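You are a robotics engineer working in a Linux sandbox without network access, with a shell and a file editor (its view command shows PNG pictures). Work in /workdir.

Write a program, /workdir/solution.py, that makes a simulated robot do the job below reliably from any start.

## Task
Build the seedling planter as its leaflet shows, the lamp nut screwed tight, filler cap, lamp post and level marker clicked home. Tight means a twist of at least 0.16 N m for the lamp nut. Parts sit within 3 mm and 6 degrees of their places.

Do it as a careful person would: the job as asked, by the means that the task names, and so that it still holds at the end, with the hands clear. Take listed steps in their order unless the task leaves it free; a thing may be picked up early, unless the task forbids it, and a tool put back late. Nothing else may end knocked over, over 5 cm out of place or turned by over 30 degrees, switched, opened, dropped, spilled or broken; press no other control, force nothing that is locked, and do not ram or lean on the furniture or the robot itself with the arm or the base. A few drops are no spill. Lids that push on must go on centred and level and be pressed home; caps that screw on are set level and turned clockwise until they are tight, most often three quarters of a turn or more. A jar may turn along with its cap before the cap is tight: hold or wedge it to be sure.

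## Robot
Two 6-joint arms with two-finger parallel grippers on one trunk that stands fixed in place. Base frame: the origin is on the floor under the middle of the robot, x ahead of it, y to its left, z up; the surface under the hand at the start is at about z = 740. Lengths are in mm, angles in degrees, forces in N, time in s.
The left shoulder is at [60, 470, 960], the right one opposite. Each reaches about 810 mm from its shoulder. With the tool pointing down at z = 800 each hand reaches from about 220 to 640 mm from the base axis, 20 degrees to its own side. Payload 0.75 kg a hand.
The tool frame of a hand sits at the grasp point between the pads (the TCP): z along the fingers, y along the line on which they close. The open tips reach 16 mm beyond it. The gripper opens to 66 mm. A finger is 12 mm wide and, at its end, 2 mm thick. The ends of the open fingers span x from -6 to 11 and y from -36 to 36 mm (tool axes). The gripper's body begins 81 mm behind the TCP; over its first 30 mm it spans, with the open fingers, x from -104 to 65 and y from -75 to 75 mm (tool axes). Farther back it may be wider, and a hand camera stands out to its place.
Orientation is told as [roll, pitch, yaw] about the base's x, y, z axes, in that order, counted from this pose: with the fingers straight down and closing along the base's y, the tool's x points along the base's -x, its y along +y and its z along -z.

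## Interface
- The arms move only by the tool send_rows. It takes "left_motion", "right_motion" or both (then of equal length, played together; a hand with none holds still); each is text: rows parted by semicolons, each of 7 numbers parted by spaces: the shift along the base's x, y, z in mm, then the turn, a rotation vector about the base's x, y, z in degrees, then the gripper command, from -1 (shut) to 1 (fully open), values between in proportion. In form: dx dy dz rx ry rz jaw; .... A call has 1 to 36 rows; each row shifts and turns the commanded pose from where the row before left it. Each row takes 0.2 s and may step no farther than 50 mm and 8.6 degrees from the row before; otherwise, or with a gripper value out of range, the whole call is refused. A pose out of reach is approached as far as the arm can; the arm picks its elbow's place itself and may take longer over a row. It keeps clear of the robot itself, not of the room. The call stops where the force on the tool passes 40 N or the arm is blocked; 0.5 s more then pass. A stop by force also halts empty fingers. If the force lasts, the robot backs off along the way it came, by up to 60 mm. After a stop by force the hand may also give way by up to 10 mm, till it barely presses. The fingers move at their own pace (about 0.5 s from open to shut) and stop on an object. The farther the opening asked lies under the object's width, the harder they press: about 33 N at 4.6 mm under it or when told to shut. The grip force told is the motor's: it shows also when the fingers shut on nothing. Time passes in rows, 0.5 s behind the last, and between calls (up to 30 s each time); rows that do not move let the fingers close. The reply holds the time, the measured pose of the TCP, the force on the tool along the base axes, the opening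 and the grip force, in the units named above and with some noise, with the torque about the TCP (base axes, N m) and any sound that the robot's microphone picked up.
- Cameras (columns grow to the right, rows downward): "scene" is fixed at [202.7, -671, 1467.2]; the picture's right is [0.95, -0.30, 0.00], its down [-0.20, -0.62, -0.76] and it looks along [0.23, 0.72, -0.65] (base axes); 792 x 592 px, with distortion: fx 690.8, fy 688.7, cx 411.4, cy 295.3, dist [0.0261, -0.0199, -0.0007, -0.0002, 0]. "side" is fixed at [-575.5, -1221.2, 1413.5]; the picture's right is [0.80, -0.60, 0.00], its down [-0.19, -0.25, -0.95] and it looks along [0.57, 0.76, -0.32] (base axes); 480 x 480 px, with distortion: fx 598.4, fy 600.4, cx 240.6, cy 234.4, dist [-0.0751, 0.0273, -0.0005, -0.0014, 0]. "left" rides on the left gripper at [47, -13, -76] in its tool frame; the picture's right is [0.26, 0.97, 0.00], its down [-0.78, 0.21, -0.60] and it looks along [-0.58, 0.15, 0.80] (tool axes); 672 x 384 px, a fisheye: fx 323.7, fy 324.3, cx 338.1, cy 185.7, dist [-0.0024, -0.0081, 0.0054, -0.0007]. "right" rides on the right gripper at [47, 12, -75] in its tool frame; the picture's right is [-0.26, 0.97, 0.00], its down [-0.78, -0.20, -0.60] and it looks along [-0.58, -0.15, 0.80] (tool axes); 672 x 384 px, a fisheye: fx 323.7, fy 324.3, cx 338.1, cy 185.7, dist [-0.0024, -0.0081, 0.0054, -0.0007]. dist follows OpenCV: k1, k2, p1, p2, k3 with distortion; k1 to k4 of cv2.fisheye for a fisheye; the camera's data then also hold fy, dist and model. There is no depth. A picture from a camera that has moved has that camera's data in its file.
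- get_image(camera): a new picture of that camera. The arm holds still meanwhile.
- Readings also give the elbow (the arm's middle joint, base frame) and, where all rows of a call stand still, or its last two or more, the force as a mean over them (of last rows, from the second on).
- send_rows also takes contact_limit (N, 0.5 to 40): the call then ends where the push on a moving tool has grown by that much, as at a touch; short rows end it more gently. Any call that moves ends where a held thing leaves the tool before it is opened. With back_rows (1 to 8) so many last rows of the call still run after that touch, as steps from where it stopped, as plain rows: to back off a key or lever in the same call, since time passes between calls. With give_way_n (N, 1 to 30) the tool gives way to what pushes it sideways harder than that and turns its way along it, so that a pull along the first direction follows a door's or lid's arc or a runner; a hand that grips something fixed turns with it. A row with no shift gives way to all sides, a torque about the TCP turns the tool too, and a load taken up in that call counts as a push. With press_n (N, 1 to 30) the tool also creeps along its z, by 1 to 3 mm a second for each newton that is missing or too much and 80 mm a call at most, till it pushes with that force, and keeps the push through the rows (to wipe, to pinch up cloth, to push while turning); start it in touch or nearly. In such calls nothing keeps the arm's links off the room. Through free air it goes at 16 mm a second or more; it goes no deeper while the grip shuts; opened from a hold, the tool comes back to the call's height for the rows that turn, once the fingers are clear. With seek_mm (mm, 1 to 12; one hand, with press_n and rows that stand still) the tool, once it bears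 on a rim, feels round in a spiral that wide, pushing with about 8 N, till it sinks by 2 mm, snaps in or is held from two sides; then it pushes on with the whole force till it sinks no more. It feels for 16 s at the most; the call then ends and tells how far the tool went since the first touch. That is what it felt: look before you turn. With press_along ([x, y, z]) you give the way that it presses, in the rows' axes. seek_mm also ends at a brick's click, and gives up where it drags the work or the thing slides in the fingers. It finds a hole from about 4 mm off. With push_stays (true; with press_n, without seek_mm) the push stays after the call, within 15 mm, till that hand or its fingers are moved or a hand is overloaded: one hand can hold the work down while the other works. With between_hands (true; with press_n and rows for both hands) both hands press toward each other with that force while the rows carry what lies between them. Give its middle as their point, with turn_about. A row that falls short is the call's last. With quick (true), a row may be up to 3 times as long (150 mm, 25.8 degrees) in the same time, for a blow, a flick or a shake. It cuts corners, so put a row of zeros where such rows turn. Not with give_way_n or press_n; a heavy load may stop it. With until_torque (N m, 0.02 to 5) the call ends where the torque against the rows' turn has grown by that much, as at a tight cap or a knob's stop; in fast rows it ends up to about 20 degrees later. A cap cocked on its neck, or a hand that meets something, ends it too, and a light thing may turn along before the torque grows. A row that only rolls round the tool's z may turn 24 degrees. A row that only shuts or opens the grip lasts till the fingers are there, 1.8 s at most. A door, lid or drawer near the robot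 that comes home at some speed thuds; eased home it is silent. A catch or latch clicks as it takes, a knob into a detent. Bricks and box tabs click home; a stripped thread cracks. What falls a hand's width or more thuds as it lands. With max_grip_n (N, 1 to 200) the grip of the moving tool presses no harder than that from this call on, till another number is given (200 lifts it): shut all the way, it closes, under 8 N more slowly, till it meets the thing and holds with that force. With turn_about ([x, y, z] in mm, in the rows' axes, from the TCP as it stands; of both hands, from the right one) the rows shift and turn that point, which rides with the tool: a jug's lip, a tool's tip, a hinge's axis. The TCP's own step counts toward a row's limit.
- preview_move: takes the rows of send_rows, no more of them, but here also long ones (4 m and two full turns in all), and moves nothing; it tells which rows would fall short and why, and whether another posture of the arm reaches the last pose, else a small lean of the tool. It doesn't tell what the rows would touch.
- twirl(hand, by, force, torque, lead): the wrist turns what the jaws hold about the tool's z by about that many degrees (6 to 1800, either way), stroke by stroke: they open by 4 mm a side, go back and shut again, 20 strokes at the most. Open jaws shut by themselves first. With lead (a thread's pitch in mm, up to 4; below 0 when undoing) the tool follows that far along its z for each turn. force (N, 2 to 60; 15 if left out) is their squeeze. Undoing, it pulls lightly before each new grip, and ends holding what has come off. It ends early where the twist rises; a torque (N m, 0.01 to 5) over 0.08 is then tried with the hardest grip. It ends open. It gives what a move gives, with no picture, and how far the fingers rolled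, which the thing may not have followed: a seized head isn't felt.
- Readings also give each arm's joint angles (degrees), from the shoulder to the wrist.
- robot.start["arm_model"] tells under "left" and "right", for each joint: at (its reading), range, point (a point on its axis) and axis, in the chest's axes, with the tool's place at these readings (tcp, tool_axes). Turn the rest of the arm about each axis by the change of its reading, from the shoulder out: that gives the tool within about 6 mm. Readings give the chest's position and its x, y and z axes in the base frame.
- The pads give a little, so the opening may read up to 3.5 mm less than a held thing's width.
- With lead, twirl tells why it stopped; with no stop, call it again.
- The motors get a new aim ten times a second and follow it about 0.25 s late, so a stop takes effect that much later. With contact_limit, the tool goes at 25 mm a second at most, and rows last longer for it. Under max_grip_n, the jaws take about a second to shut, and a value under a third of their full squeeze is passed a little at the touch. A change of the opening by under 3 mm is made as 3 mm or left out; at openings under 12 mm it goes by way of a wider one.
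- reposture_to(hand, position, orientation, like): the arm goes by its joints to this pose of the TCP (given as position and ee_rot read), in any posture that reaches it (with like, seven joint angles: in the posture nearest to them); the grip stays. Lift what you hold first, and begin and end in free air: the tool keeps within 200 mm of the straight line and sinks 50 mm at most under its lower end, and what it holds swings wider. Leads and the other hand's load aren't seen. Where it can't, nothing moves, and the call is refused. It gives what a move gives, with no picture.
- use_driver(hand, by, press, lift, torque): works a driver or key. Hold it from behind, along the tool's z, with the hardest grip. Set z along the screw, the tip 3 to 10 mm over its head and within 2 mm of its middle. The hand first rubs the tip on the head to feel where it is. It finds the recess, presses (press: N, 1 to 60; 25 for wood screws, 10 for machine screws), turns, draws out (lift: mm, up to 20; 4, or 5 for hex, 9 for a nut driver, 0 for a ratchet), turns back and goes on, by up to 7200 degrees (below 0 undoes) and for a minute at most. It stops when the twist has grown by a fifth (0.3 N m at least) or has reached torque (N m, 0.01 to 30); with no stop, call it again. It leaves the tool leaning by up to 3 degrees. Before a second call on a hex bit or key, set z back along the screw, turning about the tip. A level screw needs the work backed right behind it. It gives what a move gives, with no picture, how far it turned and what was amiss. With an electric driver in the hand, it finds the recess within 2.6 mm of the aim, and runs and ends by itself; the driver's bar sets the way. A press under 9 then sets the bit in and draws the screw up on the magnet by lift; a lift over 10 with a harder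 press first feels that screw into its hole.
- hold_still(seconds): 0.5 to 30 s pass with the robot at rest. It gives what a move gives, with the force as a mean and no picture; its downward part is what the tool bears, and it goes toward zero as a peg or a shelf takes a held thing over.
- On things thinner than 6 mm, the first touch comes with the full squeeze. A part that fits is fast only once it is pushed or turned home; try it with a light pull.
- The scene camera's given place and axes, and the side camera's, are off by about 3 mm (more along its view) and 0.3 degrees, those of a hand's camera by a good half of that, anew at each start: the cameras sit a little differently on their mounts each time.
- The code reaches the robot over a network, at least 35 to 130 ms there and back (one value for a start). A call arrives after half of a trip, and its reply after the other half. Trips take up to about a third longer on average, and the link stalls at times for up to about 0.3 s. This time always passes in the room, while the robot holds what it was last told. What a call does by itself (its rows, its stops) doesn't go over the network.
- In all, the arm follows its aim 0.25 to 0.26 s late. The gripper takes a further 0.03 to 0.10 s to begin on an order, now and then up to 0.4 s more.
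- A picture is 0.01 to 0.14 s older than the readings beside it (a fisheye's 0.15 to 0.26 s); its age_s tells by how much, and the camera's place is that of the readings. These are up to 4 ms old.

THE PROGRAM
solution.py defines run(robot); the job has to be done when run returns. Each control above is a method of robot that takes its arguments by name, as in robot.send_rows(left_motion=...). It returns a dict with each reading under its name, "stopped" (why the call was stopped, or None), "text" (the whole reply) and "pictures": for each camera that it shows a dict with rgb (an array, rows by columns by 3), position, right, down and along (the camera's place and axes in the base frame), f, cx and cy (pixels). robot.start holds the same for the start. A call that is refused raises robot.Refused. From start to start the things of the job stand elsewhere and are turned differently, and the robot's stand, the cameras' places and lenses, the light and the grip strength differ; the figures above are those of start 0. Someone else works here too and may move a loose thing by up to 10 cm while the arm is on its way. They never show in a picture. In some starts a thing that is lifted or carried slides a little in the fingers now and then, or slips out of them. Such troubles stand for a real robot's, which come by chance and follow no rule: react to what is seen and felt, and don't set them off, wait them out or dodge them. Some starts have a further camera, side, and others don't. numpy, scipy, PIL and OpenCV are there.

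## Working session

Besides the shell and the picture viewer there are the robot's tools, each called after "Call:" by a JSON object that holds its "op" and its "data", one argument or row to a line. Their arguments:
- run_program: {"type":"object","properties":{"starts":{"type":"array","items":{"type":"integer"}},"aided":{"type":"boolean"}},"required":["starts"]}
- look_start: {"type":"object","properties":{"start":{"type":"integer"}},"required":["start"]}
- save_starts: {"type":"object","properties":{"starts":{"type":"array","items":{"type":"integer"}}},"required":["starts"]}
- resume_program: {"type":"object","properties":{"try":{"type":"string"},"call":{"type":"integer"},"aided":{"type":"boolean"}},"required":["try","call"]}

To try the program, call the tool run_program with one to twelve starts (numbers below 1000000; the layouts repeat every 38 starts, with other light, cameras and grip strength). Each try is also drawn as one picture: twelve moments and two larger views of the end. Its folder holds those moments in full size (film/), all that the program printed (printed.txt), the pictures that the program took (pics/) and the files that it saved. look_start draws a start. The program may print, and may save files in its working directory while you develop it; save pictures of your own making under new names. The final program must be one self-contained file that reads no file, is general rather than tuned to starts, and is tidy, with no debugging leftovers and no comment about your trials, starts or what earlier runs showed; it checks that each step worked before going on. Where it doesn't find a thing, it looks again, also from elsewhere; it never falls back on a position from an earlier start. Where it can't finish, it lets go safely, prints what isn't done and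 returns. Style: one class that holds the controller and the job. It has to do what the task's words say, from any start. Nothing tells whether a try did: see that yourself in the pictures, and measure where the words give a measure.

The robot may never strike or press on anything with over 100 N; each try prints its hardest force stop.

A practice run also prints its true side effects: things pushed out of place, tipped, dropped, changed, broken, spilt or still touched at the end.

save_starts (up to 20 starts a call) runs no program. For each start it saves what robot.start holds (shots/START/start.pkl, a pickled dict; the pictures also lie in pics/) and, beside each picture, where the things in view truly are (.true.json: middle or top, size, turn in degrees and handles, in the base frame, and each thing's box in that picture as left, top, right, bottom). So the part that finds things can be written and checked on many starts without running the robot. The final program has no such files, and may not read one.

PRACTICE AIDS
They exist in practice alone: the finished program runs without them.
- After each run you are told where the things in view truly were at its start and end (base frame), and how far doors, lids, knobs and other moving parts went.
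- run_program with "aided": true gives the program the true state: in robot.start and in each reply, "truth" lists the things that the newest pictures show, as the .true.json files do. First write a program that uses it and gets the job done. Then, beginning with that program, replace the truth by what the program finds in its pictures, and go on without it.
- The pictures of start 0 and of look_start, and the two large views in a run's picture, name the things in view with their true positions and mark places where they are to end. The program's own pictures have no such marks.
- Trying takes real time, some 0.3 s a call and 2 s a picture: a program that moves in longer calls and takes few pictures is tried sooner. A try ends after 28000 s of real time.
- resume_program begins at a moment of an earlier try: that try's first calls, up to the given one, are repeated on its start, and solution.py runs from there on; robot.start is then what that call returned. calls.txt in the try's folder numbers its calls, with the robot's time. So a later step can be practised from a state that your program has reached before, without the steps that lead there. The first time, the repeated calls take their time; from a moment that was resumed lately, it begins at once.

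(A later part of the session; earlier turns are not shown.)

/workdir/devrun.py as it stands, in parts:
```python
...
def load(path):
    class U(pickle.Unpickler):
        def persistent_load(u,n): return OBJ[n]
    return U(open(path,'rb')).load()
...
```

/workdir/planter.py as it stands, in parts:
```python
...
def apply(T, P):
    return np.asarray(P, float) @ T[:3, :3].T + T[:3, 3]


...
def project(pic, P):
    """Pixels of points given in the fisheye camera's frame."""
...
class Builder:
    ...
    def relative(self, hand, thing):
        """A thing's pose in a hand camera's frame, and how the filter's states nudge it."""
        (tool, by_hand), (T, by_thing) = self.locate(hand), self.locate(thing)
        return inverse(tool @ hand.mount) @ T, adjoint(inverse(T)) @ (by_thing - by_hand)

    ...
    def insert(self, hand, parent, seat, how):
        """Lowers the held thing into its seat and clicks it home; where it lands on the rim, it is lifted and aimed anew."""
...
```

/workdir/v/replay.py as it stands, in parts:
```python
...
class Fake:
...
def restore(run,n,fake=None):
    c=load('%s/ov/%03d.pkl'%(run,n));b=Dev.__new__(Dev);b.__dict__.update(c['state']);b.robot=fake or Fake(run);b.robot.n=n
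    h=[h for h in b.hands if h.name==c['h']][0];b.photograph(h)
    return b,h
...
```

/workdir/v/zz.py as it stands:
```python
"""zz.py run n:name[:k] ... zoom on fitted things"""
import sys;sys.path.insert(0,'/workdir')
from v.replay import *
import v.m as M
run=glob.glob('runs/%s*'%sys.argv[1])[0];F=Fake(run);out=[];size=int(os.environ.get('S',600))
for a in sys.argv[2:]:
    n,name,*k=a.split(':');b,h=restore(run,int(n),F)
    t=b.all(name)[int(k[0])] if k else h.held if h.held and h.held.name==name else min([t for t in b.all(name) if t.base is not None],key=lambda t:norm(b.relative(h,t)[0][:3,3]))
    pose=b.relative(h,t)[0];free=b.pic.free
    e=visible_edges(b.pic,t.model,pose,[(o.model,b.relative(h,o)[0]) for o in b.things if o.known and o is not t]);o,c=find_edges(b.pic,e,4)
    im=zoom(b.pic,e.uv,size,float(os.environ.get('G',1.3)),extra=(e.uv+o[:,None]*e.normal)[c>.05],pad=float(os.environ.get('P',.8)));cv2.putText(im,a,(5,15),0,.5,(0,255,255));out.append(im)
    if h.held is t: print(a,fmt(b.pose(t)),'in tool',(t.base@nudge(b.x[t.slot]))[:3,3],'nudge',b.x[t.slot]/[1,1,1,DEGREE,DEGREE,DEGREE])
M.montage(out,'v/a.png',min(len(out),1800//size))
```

View /workdir/v/a.png

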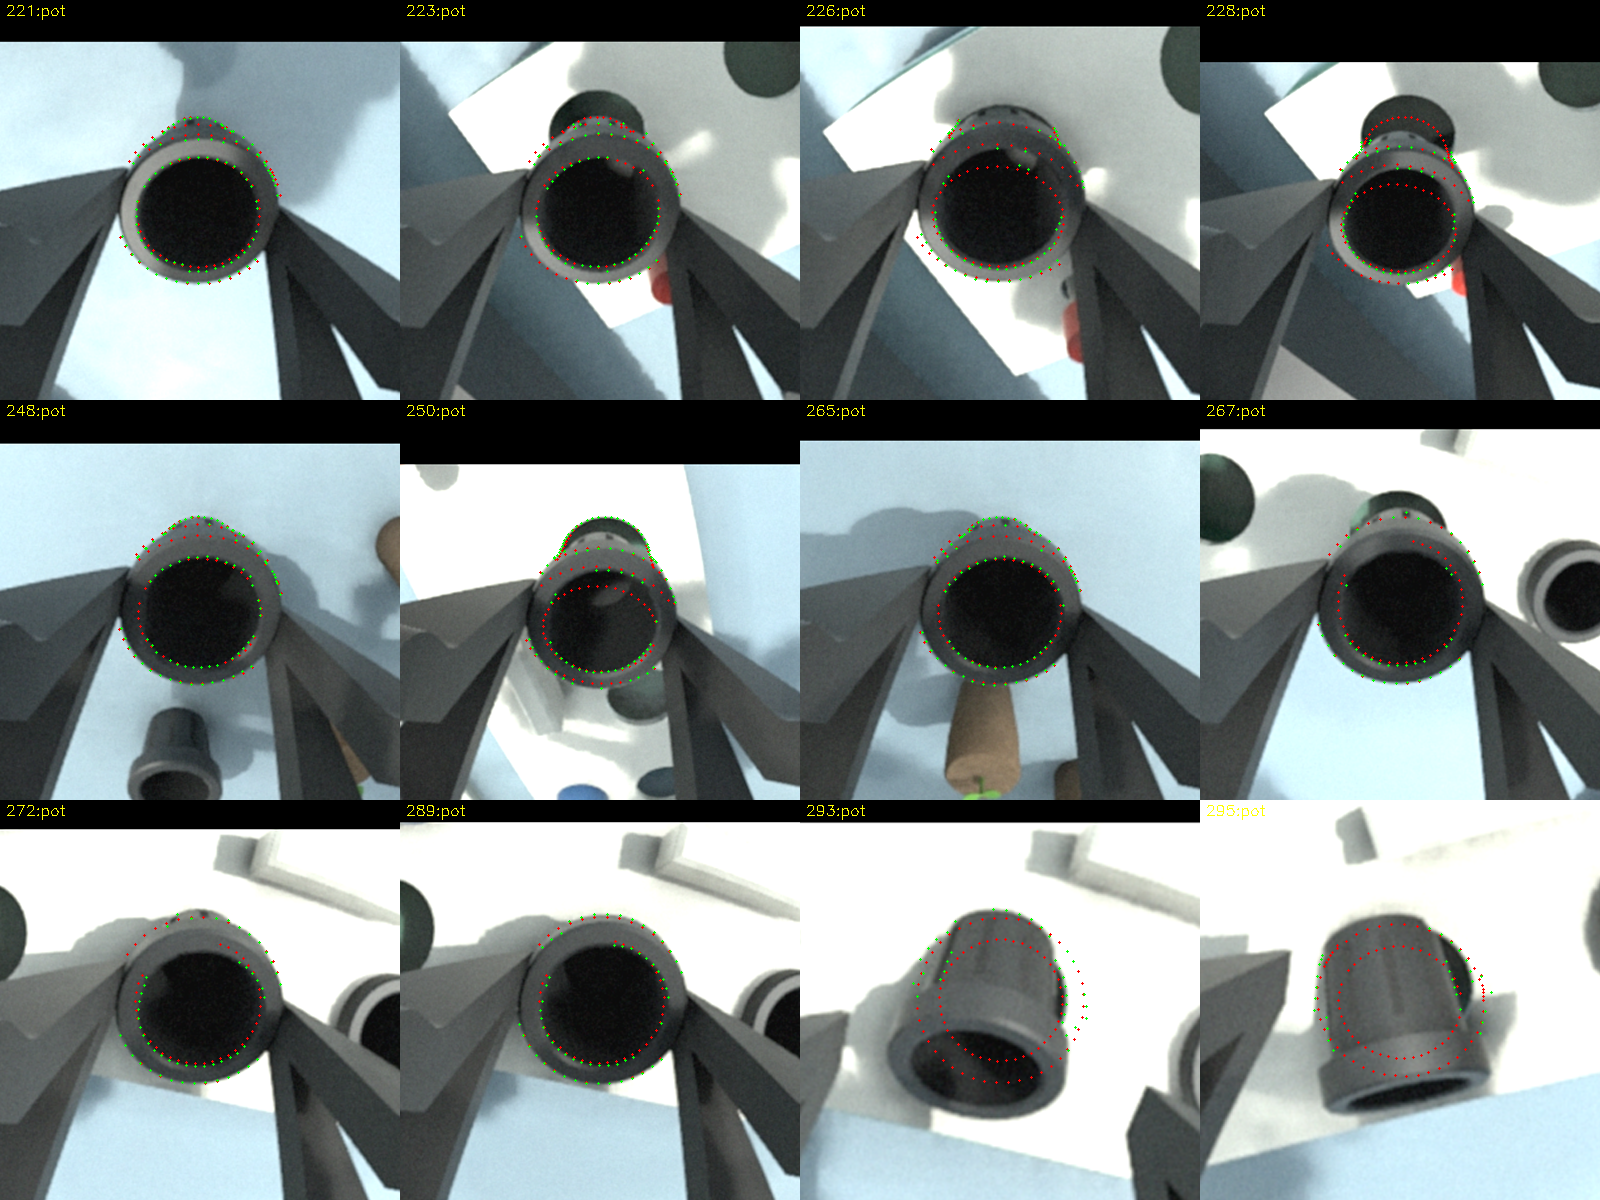

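```bash
cd /workdir && grep -v "  drive" runs/027_start9/printed.txt | cut -c1-200 | sed -n '15,150p'
```

```text
#28 CHECKPOINT fetch_trough  t=45 real 58
#28 PICK pump (452.7,164.2,739.9 y64.6 l0.1) left cost 0.0 tilt 0 [-40.  43.  -7.   7.  54. -14.]
#30  look l pump[0.99/0.75/97] d=[ 0.2  0.1 -0.  -0.  -0.   0.1]
#33  grip 0 gap 33.0 F 23.7
#35  look l pump[0.99/0.71/80] d=[-0.2 -0.3  0.6 -0.5 -0.2  0.2]
#35 SET DOWN pump (262.0,160.0,740.0 y64.6 l0.0)
#37  look l pump[1.00/0.76/80] d=[ 0.1 -0.7  0.8 -0.5 -0.   0.1]
#39  grip 51 gap 51.0 F 0.1
#40 PICK float (381.6,0.4,740.0 y0.0 l0.1) right cost 0.0 tilt 0 [ 54.  58. -42.   4.  75. 144.]
#43  look r float[0.88/0.35/92] d=[-0.2  0.4  0.  -0.   0.   0. ]
#48  grip 0 gap 6.6 F 23.8
#50  look r float[0.76/0.18/42] d=[-0.1  0.1 -0.1 -0.1 -0.2 -0.1]
#50 SET DOWN float (262.0,-100.0,740.0 y0.0 l0.0)
#52  look r float[0.88/0.30/41] d=[-1.2 -0.6  0.5 -0.3  0.  -0. ]
#54  grip 25 gap 24.6 F 0.1
#55 PICK cap (435.5,53.8,739.7 y-0.0 l0.0) left cost 0.0 tilt 0 [-50.  56. -32.   7.  65. -64.]
#58  look l cap[0.93/0.98/58] d=[-0.1  0.1 -0.  -0.  -0.   0. ]
#65  grip 0 gap 31.6 F 24.0
#67  look l cap[1.00/0.88/36] d=[-0.   0.  -0.3 -0.1  0.  -0. ]
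#67 SET DOWN cap (342.0,180.0,740.0 y-0.0 l0.0)
#69  look l cap[0.97/0.92/36] d=[ 0.   0.  -0.1  0.1  0.3 -0. ]
#71  grip 50 gap 49.7 F 0.1
#72 PICK marker (353.5,-40.7,740.1 y0.0 l0.0) right cost 0.0 tilt 0 [ 55.  50. -20.   4.  61. -66.]
#75  look r marker[0.98/0.89/48] d=[ 1.5  0.7  0.1 -0.   0.   0. ]
#80  grip 0 gap 15.1 F 24.4
#82  look r marker[0.90/0.64/21] d=[-0.1  0.3  0.3 -0.1  0.   0.1]
#82 SET DOWN marker (322.0,-120.0,740.0 y0.0 l0.0)
#84  look r marker[0.86/0.67/21] d=[ 0.1  0.   0.7 -0.3 -0.1  0. ]
#86  grip 33 gap 33.0 F 0.0
#87 PICK trough (559.3,43.2,739.9 y-90.2 l0.2) right cost 0.7 tilt 10 [  39.   63.  -55.   -2.   75. -140.]
#89  look r !trough[0.21/-0.01/184] d=[ 6.7 -4.8  0.1  0.2 -0.1  6.2] LOST trough(554,36)[0.21/-0.01/184]
Trouble: the trough is not where it was.
#91  look r !trough[0.52/0.58/232] d=[0. 0. 0. 0. 0. 0.]
#93  look r !trough[0.41/0.73/340] d=[0. 0. 0. 0. 0. 0.]
#95  look r trough[0.96/0.86/206] d=[58.  68.4 -0.1 -0.   0.  -3.5] +trough(629,-14)[0.96/0.86/206]
#95 PICK trough (628.5,-14.1,739.9 y-87.5 l0.1) right cost 2.6 tilt 20 [ 31.  66. -59.  -6.  66.  31.]
#97  look r trough[0.95/0.76/143] d=[-0.2 -0.8  0.  -0.   0.  -0.1]
#104  grip 0 gap 5.9 F 24.2
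#107  grip 30 gap 30.2 F 0.7
#110  look r trough[0.93/0.91/189] d=[ 8.9 -2.4 -0.1 -0.  -0.  -0.3]
#110 PICK trough (388.2,45.0,739.9 y-171.0 l0.0) left cost 0.1 tilt 0 [-42.  49. -27.   7.  67. 130.]
#113  look l trough[0.65/0.74/267] d=[-0.4  0.3 -0.  -0.   0.  -0.1]
#117  grip 0 gap 5.9 F 23.7
#120  grip 30 gap 30.9 F 2.5
#123  look l trough[0.69/0.67/247] d=[ 0.9  0.2 -0.1 -0.  -0.  -0.8]
#123 PICK trough (399.5,28.6,739.9 y178.7 l0.0) right cost 0.0 tilt 0 [ 68.  52. -33.   4.  72. -21.]
#126  look r trough[0.74/0.69/174] d=[-0.1 -0.1  0.   0.   0.  -0. ]
#132  grip 0 gap 5.9 F 24.4
#135  grip 30 gap 29.9 F 0.1
#138  look r trough[0.84/0.76/205] d=[-0.6 -0.7 -0.1 -0.  -0.1  0.2]
#138 CHECKPOINT fit_in pump t=246 real 274
#138 PICK pump (261.6,160.1,740.1 y63.8 l0.1) left cost 0.3 tilt 10 [-57.  30.  19.   0.  49. -25.]
#141  look l pump[0.85/0.85/105] d=[-0.  -0.4  0.  -0.  -0.   0.2]
#145  grip 0 gap 33.0 F 23.7
#147  look l pump[1.00/0.68/81] d=[-0.1  0.1  1.  -0.6 -0.3  0.9]
#149  look l pump[0.75/0.40/81] d=[ 0.3 -0.2 -0.  -0.2 -0.2 -0. ] trough[0.89/0.79/137] d=[-0.4 -0.3 -0.1 -0.   0.   0. ]
#154  look l pump[0.86/0.46/56] d=[-0.1  0.1  0.1 -0.1  0.  -0.1] trough[0.78/0.76/84] d=[-0.  -0.2 -0.   0.   0.   0.1]
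#154  miss pump [ 0.   0.1  2.1  0.2  0.  -0. ]
#155  miss pump [-0.3  0.6  2.1  0.2 -0.   0.1]
#156  grip 43 gap 43.0 F 0.1
#158  look l pump[0.81/0.70/83] d=[ 0.1  0.1  0.2 -0.3  0.1  0.2] trough[0.85/0.72/142] d=[ 0.4 -0.   0.  -0.   0.   0. ]
#158  miss pump [-0.2  0.2  0.2 -0.3  0.1  0.2]
#158 CHECKPOINT fit_in float t=283 real 318
#158 PICK float (263.5,-99.2,740.0 y0.0 l0.0) right cost 0.0 tilt 0 [ 60.  31.  10.   4.  49. -30.]
#161  look r float[0.97/0.88/94] d=[ 0.5  0.3  0.1  0.  -0.   0. ]
#165  grip 0 gap 6.6 F 23.6
#167  look r float[1.00/0.81/41] d=[ 0.1  0.7  0.5  0.6 -0.2  0.1]
#169  look r float[0.98/0.49/41] d=[0.4 0.  0.3 0.4 0.1 0. ] trough[0.65/0.60/233] d=[ 0.3  0.   0.   0.   0.  -0. ]
#173  look r float[0.95/0.15/22] d=[ 0.4  6.9  2.2 17.1 -0.7 -0.1] trough[0.60/0.53/164] d=[-0.   0.2  0.   0.  -0.  -0. ]
#173  miss float [-0.5  4.   4.3 16.4 -0.5 -0.4]
#175  look r float[0.77/0.75/39] d=[-0.2  0.3  0.8  0.8 -0.3 -0.1] trough[0.83/0.87/196] d=[ 0.2  0.1  0.   0.  -0.   0.1]
#178  look r float[1.00/0.67/39] d=[ 0.  -0.2  0.4 -0.1 -0.1 -0. ] trough[0.87/0.74/156] d=[-0.  -0.1  0.   0.   0.   0.1]
#178  miss float [-0.1  1.2  9.2  0.2 -0.4 -0.1]
#180  look r float[1.00/0.69/39] d=[-0.1  0.2  0.4  0.4 -0.   0. ] trough[0.80/0.88/189] d=[-0.1  0.1  0.   0.  -0.   0. ]
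#187  look r float[1.00/0.74/23] d=[ 0.1 -0.7  0.4 -0.5  0.   0. ] trough[0.88/0.71/149] d=[0.1 0.  0.  0.  0.  0. ]
#187  miss float [-0.3  2.6  9.  -0.  -0.4  0.1]
#189  look r float[1.00/0.69/39] d=[-0.1 -0.   0.6  0.1 -0.   0. ] trough[0.82/0.79/182] d=[ 0.  -0.1 -0.   0.   0.   0. ]
#194  look r float[0.92/0.54/39] d=[-0.1 -0.2  0.3 -0.1  0.1  0. ] trough[0.82/0.72/151] d=[-0.   0.1  0.   0.   0.  -0. ]
#194  miss float [-0.2  1.8  9.9  0.4 -0.2  0.3]
#196  look r float[0.97/0.52/39] d=[-0.2 -0.1  0.4 -0.2 -0.1  0. ] trough[0.45/0.63/178] d=[-0.7  0.4  0.  -0.  -0.   0. ]
#202  look r float[0.92/0.52/39] d=[-0.  -0.2  0.4 -0.   0.2 -0. ] trough[0.87/0.71/144] d=[ 0.4 -0.4 -0.   0.   0.   0. ]
#202  miss float [-0.5  2.9  9.9  0.1  0.2  0.2]
Trouble: the float does not go in.
#202 SET DOWN float (262.0,-100.0,740.0 y2.5 l0.0)
#204  look r float[0.80/0.81/50] d=[-0.4 -7.4 -3.3 -5.6 -0.   0.1]
#206  grip 25 gap 24.8 F 0.0
#207 PICK float (263.2,-99.0,740.0 y2.6 l0.0) right cost 0.0 tilt 0 [ 60.  31.  10.   4.  49. -33.]
#209  look r float[0.93/0.86/90] d=[ 0.2 -1.7  0.   0.   0.  -0. ]
#213  grip 0 gap 6.8 F 24.3
#215  look r float[1.00/0.83/40] d=[ 0.1  0.9  0.6  0.5 -0.2  0. ]
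#217  look r float[0.95/0.46/40] d=[ 0.3 -0.2  0.5  0.   0.1  0. ] trough[0.69/0.65/233] d=[ 0.4  0.1  0.   0.   0.  -0.1]
#221  look r float[0.55/0.00/20] d=[ 0.   0.4 -0.5 -0.   0.  -0. ] trough[0.80/0.72/157] d=[ 0.2 -0.   0.   0.   0.   0.1]
#221  miss float [ 0.2 -1.7  2.  -0.5  0.1 -0.1]
#222  miss float [ 0.5 -0.1  1.  -0.2 -0.2 -0.2]
#223  grip 17 gap 16.8 F 0.1
#225  look r float[0.98/0.55/81] d=[-0.4 -0.3  0.3  0.1 -0.2  0.1] trough[0.83/0.83/248] d=[ 0.1  0.2  0.  -0.  -0.   0.1]
#225  miss float [-0.4 -0.7  0.3  0.1 -0.2 -0. ]
#225 CHECKPOINT fit_in deck t=387 real 452
#225 PICK deck (549.8,284.8,740.2 y2.3 l0.1) left cost 0.3 tilt 0 [-20.  45. -12.   7.  57. -22.]
#228  look l deck[0.92/0.95/167] d=[ 1.   0.9 -0.  -0.  -0.  -0. ]
#232  grip 0 gap 11.4 F 24.4
#234  look l deck[0.98/0.84/59] d=[ 0.7  0.   0.6 -0.1 -0.1  0. ]
#236  look l deck[0.95/0.68/59] d=[ 0.5  1.3  2.3  0.  -0.3  0.1] trough[0.95/0.91/21] d=[-0.2 -0.2 -0.  -0.   0.  -0. ]
#240  look l deck[1.00/0.86/46] d=[ 0.3  0.  -0.1  0.  -0.  -0.1] trough[0.91/0.61/47] d=[-0.2 -0.1  0.   0.   0.  -0. ]
#240  miss deck [ 1.9 -1.5 18.2 -0.6 -0.3 -0.1]
#241  miss deck [ 0.4  0.2 -0.1 -0.4 -0.1 -0.1]
#242  grip 21 gap 21.4 F 0.0
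#244  look l deck[1.00/0.93/72] d=[ 0.2  0.2 -0.3 -0.4 -0.2 -0.4] trough[0.70/0.48/70] d=[-0.  -0.2 -0.  -0.   0.  -0. ]
#244  miss deck [ 0.2  0.3 -0.3 -0.4 -0.2 -0.4]
#244 CHECKPOINT fit_in marker t=421 real 492
#244 PICK marker (322.5,-118.7,740.4 y0.0 l0.0) right cost 0.0 tilt 0 [ 52.  37.   6.   4.  48. -53.]
#247  look r marker[0.92/0.89/48] d=[-0.3 -0.   0.  -0.   0.   0. ]
#251  grip 0 gap 15.0 F 24.3
#253  look r marker[1.00/0.72/21] d=[-0.1 -0.5  0.1 -0.8 -0.   0. ]
#255  look r marker[0.86/0.79/21] d=[-0.3 -0.5  0.3 -0.6 -0.  -0.1] deck[1.00/0.94/196] d=[ 0.  -0.1  0.2  0.2  0.1  0.3]
#258  look r marker[0.81/0.78/21] d=[-0.1 -0.   0.1  0.1  0.2  0. ] deck[1.00/0.96/173] d=[-0.  -0.1  0.1  0.1  0.   0. ]
#258  miss marker [-0.2 -1.   3.7 -0.1  0.4 -0.1]
   #261 send_rows   ['heard: snap']
#263  grip 25 gap 25.1 F 0.0
#265  look r marker[0.96/0.93/48] d=[-0.8 -0.8  0.5  1.1 -0.4 -0. ] deck[1.00/0.96/245] d=[-0.2 -0.   0.1  0.  -0.  -0. ]
#265  miss marker [-0.6 -0.8  0.4  1.1 -0.4  0. ]
#265 CHECKPOINT fit_in cap t=456 real 535
#265 PICK cap (342.2,179.6,740.0 y-0.0 l0.1) left cost 0.6 tilt 20 [-40.  38.   9. -12.  56. -42.]
#268  look l cap[1.00/0.87/44] d=[ 0.7  0.4 -0.  -0.   0.  -0. ]
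#275  grip 0 gap 31.7 F 24.2
#277  look l cap[1.00/0.88/31] d=[ 0.1 -0.1  0.5 -0.2  0.2 -0. ]
#279  look l cap[1.00/0.88/31] d=[-0.   0.4 -0.2 -0.   0.1  0. ] deck[1.00/0.95/96] d=[-0.4 -0.1 -0.   0.   0.  -0. ]
#282  look l cap[0.98/0.88/45] d=[-0.1 -0.1  0.1  0.1  0.2  0. ] deck[1.00/0.93/90] d=[ 0.1 -0.2 -0.  -0.  -0.   0. ]
#282  miss cap [-0.3  0.7  7.5  0.1 -0.1 -0.4]
   #284 send_rows   ['heard: snap']
#286  grip 42 gap 41.7 F 0.1
#288  look l cap[1.00/0.98/44] d=[ 0.   0.2 -0.  -0.  -0.1 -0. ] deck[1.00/0.95/115] d=[-0.1  0.1 -0.  -0.   0.  -0. ]
#288  miss cap [ 0.2 -0.  -0.  -0.  -0.1 -0. ]
#288 CHECKPOINT fit_in pot t=494 real 585
#288 PICK pot (311.5,334.3,740.0 y-0.0 l0.2) left cost 0.0 tilt 0 [-32.  12.  46.   7.  31.  14.]
#290  look l pot[0.91/0.77/57] d=[-0.4 -0.5  0.   0.   0.   0. ]
```

```bash
cd /workdir && G=1.3 P=.9 S=450 python v/zz.py 027_start9 167:float 169:float 173:float 175:float 178:float 202:float 204:float 221:float
```

```text
167:float (264.4,-99.6,759.9 y0.1 l0.6) in tool [ 3.32 -0.24 43.62] nudge [ 0.26  0.68  0.54  0.65 -0.19  0.  ]
169:float (289.7,-8.1,771.2 y2.2 l0.5) in tool [ 3.43 -0.14 43.08] nudge [ 0.16  0.58  1.08  1.04 -0.17  0.  ]
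173:float (290.0,-5.5,750.0 y1.5 l16.5) in tool [-3.28 -0.63 40.67] nudge [ 0.64 -3.3   2.79 -1.9  -0.8  -0.  ]
175:float (291.0,-7.8,771.5 y1.6 l1.1) in tool [-2.88 -0.42 40.17] nudge [ 0.43 -3.5   3.41 -1.14 -1.11 -0.  ]
178:float (290.6,-8.7,754.9 y2.1 l0.5) in tool [-2.55 -0.44 39.83] nudge [ 0.45 -3.7   3.84 -1.27 -1.24 -0.  ]
202:float (290.3,-7.4,755.6 y2.5 l0.2) in tool [-0.9  -0.2  38.09] nudge [ 0.21 -4.65  6.04 -1.72 -1.1  -0.  ]
204:float (260.9,-108.1,756.1 y2.7 l5.7) in tool [ 4.79  0.15 43.29] nudge [ -0.15 -11.78   3.1   -7.25  -1.08  -0.01]
221:float (290.5,-10.9,747.8 y2.1 l0.5) in tool [ 2.87 -0.12 41.59] nudge [ 0.08  0.89  0.98  0.5  -0.2  -0.  ]
```

View /workdir/v/a.png

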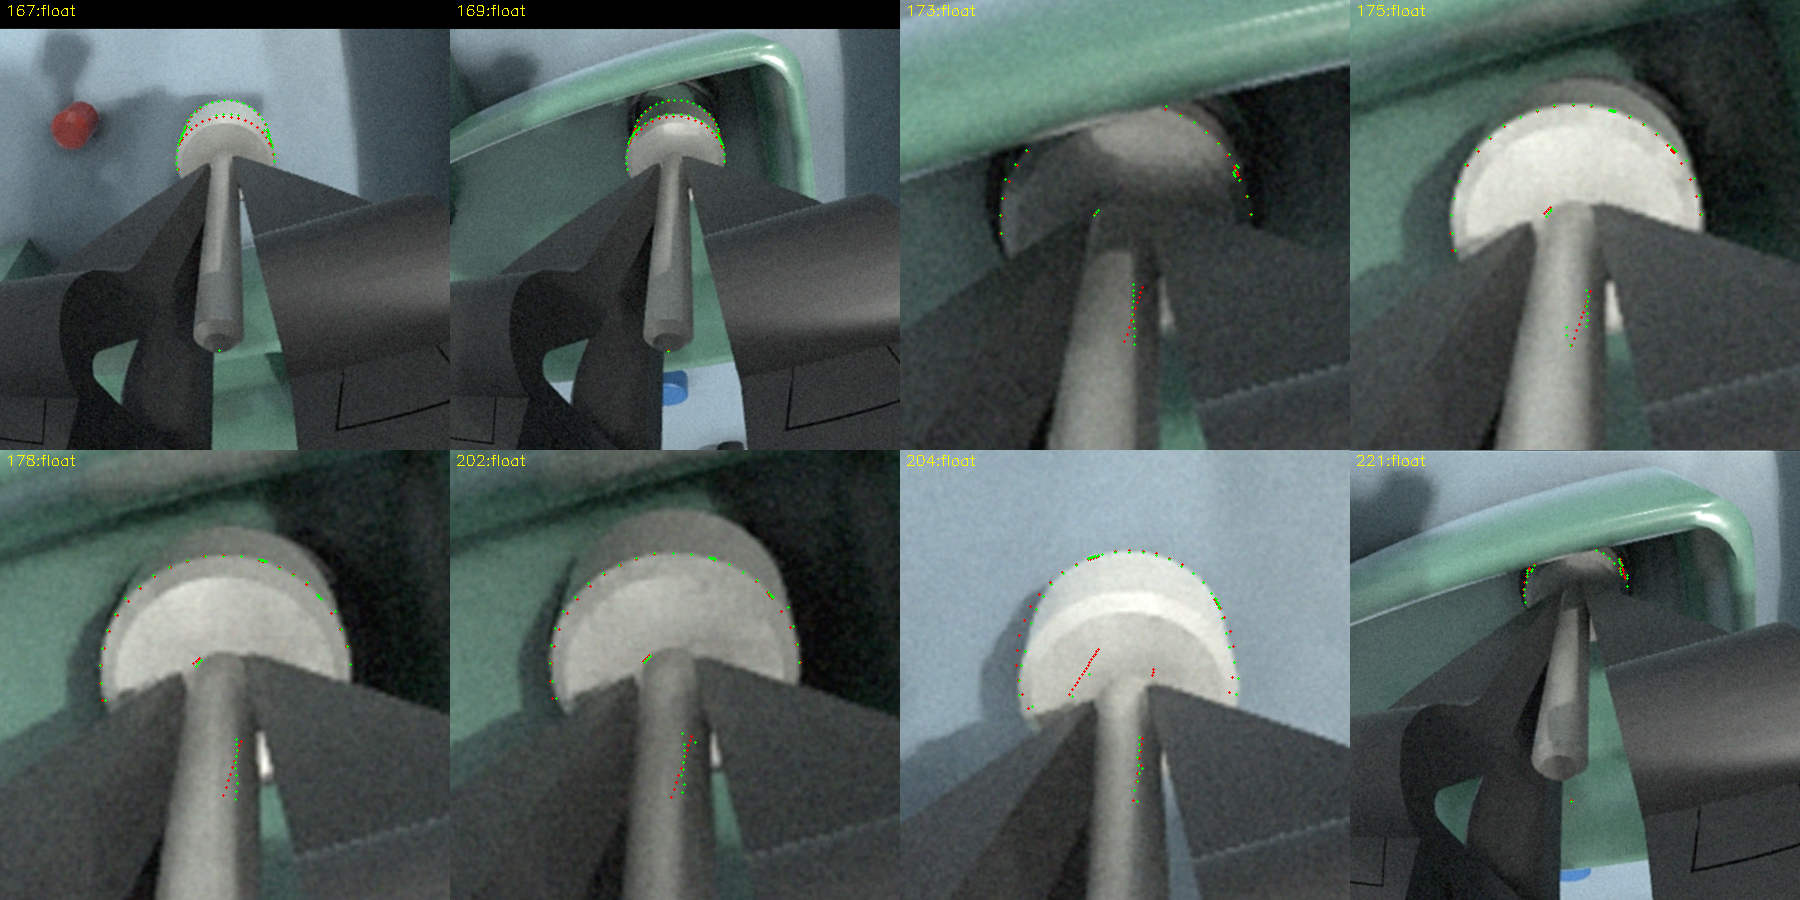

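```bash
cd /workdir && cat > v/t23.py <<'E'
import sys;sys.path.insert(0,'/workdir')
from v.replay import *
def grain(pic):
    """The direction of the edge at each pixel, as a doubled angle, so that it is the same in any light."""
    L=np.log(cv2.GaussianBlur(pic.rgb,(0,0),1.2)+np.float32(8))
    g=cv2.Sobel(L,-1,1,0)+1j*cv2.Sobel(L,-1,0,1)
    g=(g*g).sum(2)/((abs(g)**2).sum(2)+np.float32(N))
    return np.dstack([g.real,g.imag]).astype(np.float32)
N=float(os.environ.get('N',.15))
def silhouette(pic,model,pose,grow):
    covered=np.zeros(pic.free.shape,np.uint8)
    uv=project(pic,apply(pose,model.P)).astype(np.int32)
    for part in np.unique(model.part): cv2.fillConvexPoly(covered,cv2.convexHull(uv[model.part==part]),1)
    return cv2.dilate(covered,np.ones((grow,grow),np.uint8))>0
for r in sys.argv[1:]:
    run=glob.glob('runs/%s*'%r)[0];F=Fake(run);ref=None
    for f in sorted(glob.glob(run+'/ov/*.pkl')):
        n=int(f[-7:-4]);c=load(f);h=[h for h in c['state']['hands'] if h.name==c['h']][0]
        if not h.held: ref=None;continue
        b,h=restore(run,n,F);t=h.held;G=grain(b.pic)
        if ref is None: ref=G*(silhouette(b.pic,t.model,b.relative(h,t)[0],5)&b.pic.free)[...,None];print();print(n,t.name,'%.0f'%(ref**2).sum(),end=': ');continue
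        S=cv2.matchTemplate(cv2.copyMakeBorder(G,12,12,12,12,cv2.BORDER_CONSTANT),ref,cv2.TM_CCORR)/(ref**2).sum()
        i=np.unravel_index(S.argmax(),S.shape);far=S.copy();far[9:16,9:16]=0
        print('#%d (%d,%d) %.2f/%.2f/%.2f'%(n,i[1]-12,i[0]-12,S[12,12],S.max(),far.max()),end='  ')
E
python v/t23.py 027_start3 027_start9
```

```text
36 pump 5257: #38 (0,0) 0.71/0.71/0.49  
48 float 1003: #50 (0,-1) 0.71/0.72/0.59  
61 cap 2260: #64 (0,-1) 0.44/0.45/0.40  
76 marker 1082: #78 (0,0) 0.73/0.73/0.50  
115 pump 3622: #117 (0,0) 0.64/0.64/0.48  #121 (0,1) 0.59/0.61/0.46  
136 float 876: #138 (0,0) 0.85/0.85/0.60  #141 (0,1) 0.82/0.83/0.64  
153 deck 4462: #155 (0,0) 0.60/0.60/0.49  #159 (0,0) 0.58/0.58/0.45  
175 marker 1078: #177 (0,-1) 0.75/0.81/0.55  #180 (0,-1) 0.72/0.76/0.51  
195 cap 3054: #197 (0,0) 0.51/0.51/0.43  #201 (0,0) 0.51/0.51/0.42  
221 pot 5358: #223 (0,-1) 0.59/0.61/0.52  #226 (0,-1) 0.57/0.58/0.49  #228 (0,-1) 0.64/0.66/0.54  #231 (0,-1) 0.64/0.64/0.52  #233 (0,0) 0.63/0.63/0.52  #236 (0,0) 0.62/0.62/0.50  
248 pot 4941: #250 (0,0) 0.61/0.61/0.45  #253 (0,0) 0.57/0.57/0.44  
265 pot 4579: #267 (0,0) 0.72/0.72/0.53  #272 (0,0) 0.72/0.72/0.51  #275 (0,3) 0.54/0.66/0.63  #282 (0,3) 0.54/0.65/0.62  #285 (0,8) 0.40/0.54/0.54  #289 (0,8) 0.40/0.53/0.53  
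35 pump 4517: #37 (0,0) 0.88/0.88/0.53  
50 float 968: #52 (0,0) 0.73/0.73/0.43  
67 cap 1643: #69 (0,0) 0.67/0.67/0.49  
82 marker 1033: #84 (0,0) 0.76/0.76/0.47  
147 pump 3994: #149 (0,1) 0.61/0.63/0.43  #154 (0,1) 0.61/0.62/0.46  
167 float 1007: #169 (0,0) 0.76/0.76/0.68  #173 (1,12) 0.33/0.54/0.54  #175 (1,4) 0.63/0.73/0.73  #178 (1,3) 0.67/0.81/0.79  #180 (1,3) 0.67/0.82/0.82  #187 (0,1) 0.79/0.82/0.65  #189 (0,1) 0.85/0.90/0.68  #194 (0,-1) 0.74/0.77/0.67  #196 (0,-2) 0.72/0.75/0.71  #202 (1,-3) 0.63/0.71/0.71  #204 (0,-3) 0.61/0.68/0.67  
215 float 1081: #217 (0,0) 0.70/0.70/0.64  #221 (0,12) 0.35/0.48/0.48  
234 deck 4808: #236 (0,0) 0.68/0.68/0.51  #240 (0,0) 0.65/0.65/0.50  
253 marker 1044: #255 (0,0) 0.62/0.62/0.41  #258 (0,0) 0.69/0.69/0.48  
277 cap 1108: #279 (0,1) 1.00/1.04/0.79  #282 (0,1) 0.98/0.99/0.79  
295 pot 4566: #297 (0,0) 0.75/0.75/0.55  #299 (0,0) 0.74/0.74/0.59  
314 pot 4379: #317 (0,1) 0.73/0.74/0.64  #320 (0,0) 0.74/0.74/0.62  
333 pot 4794: #335 (0,0) 0.78/0.78/0.62  #340 (0,0) 0.78/0.78/0.61  
```

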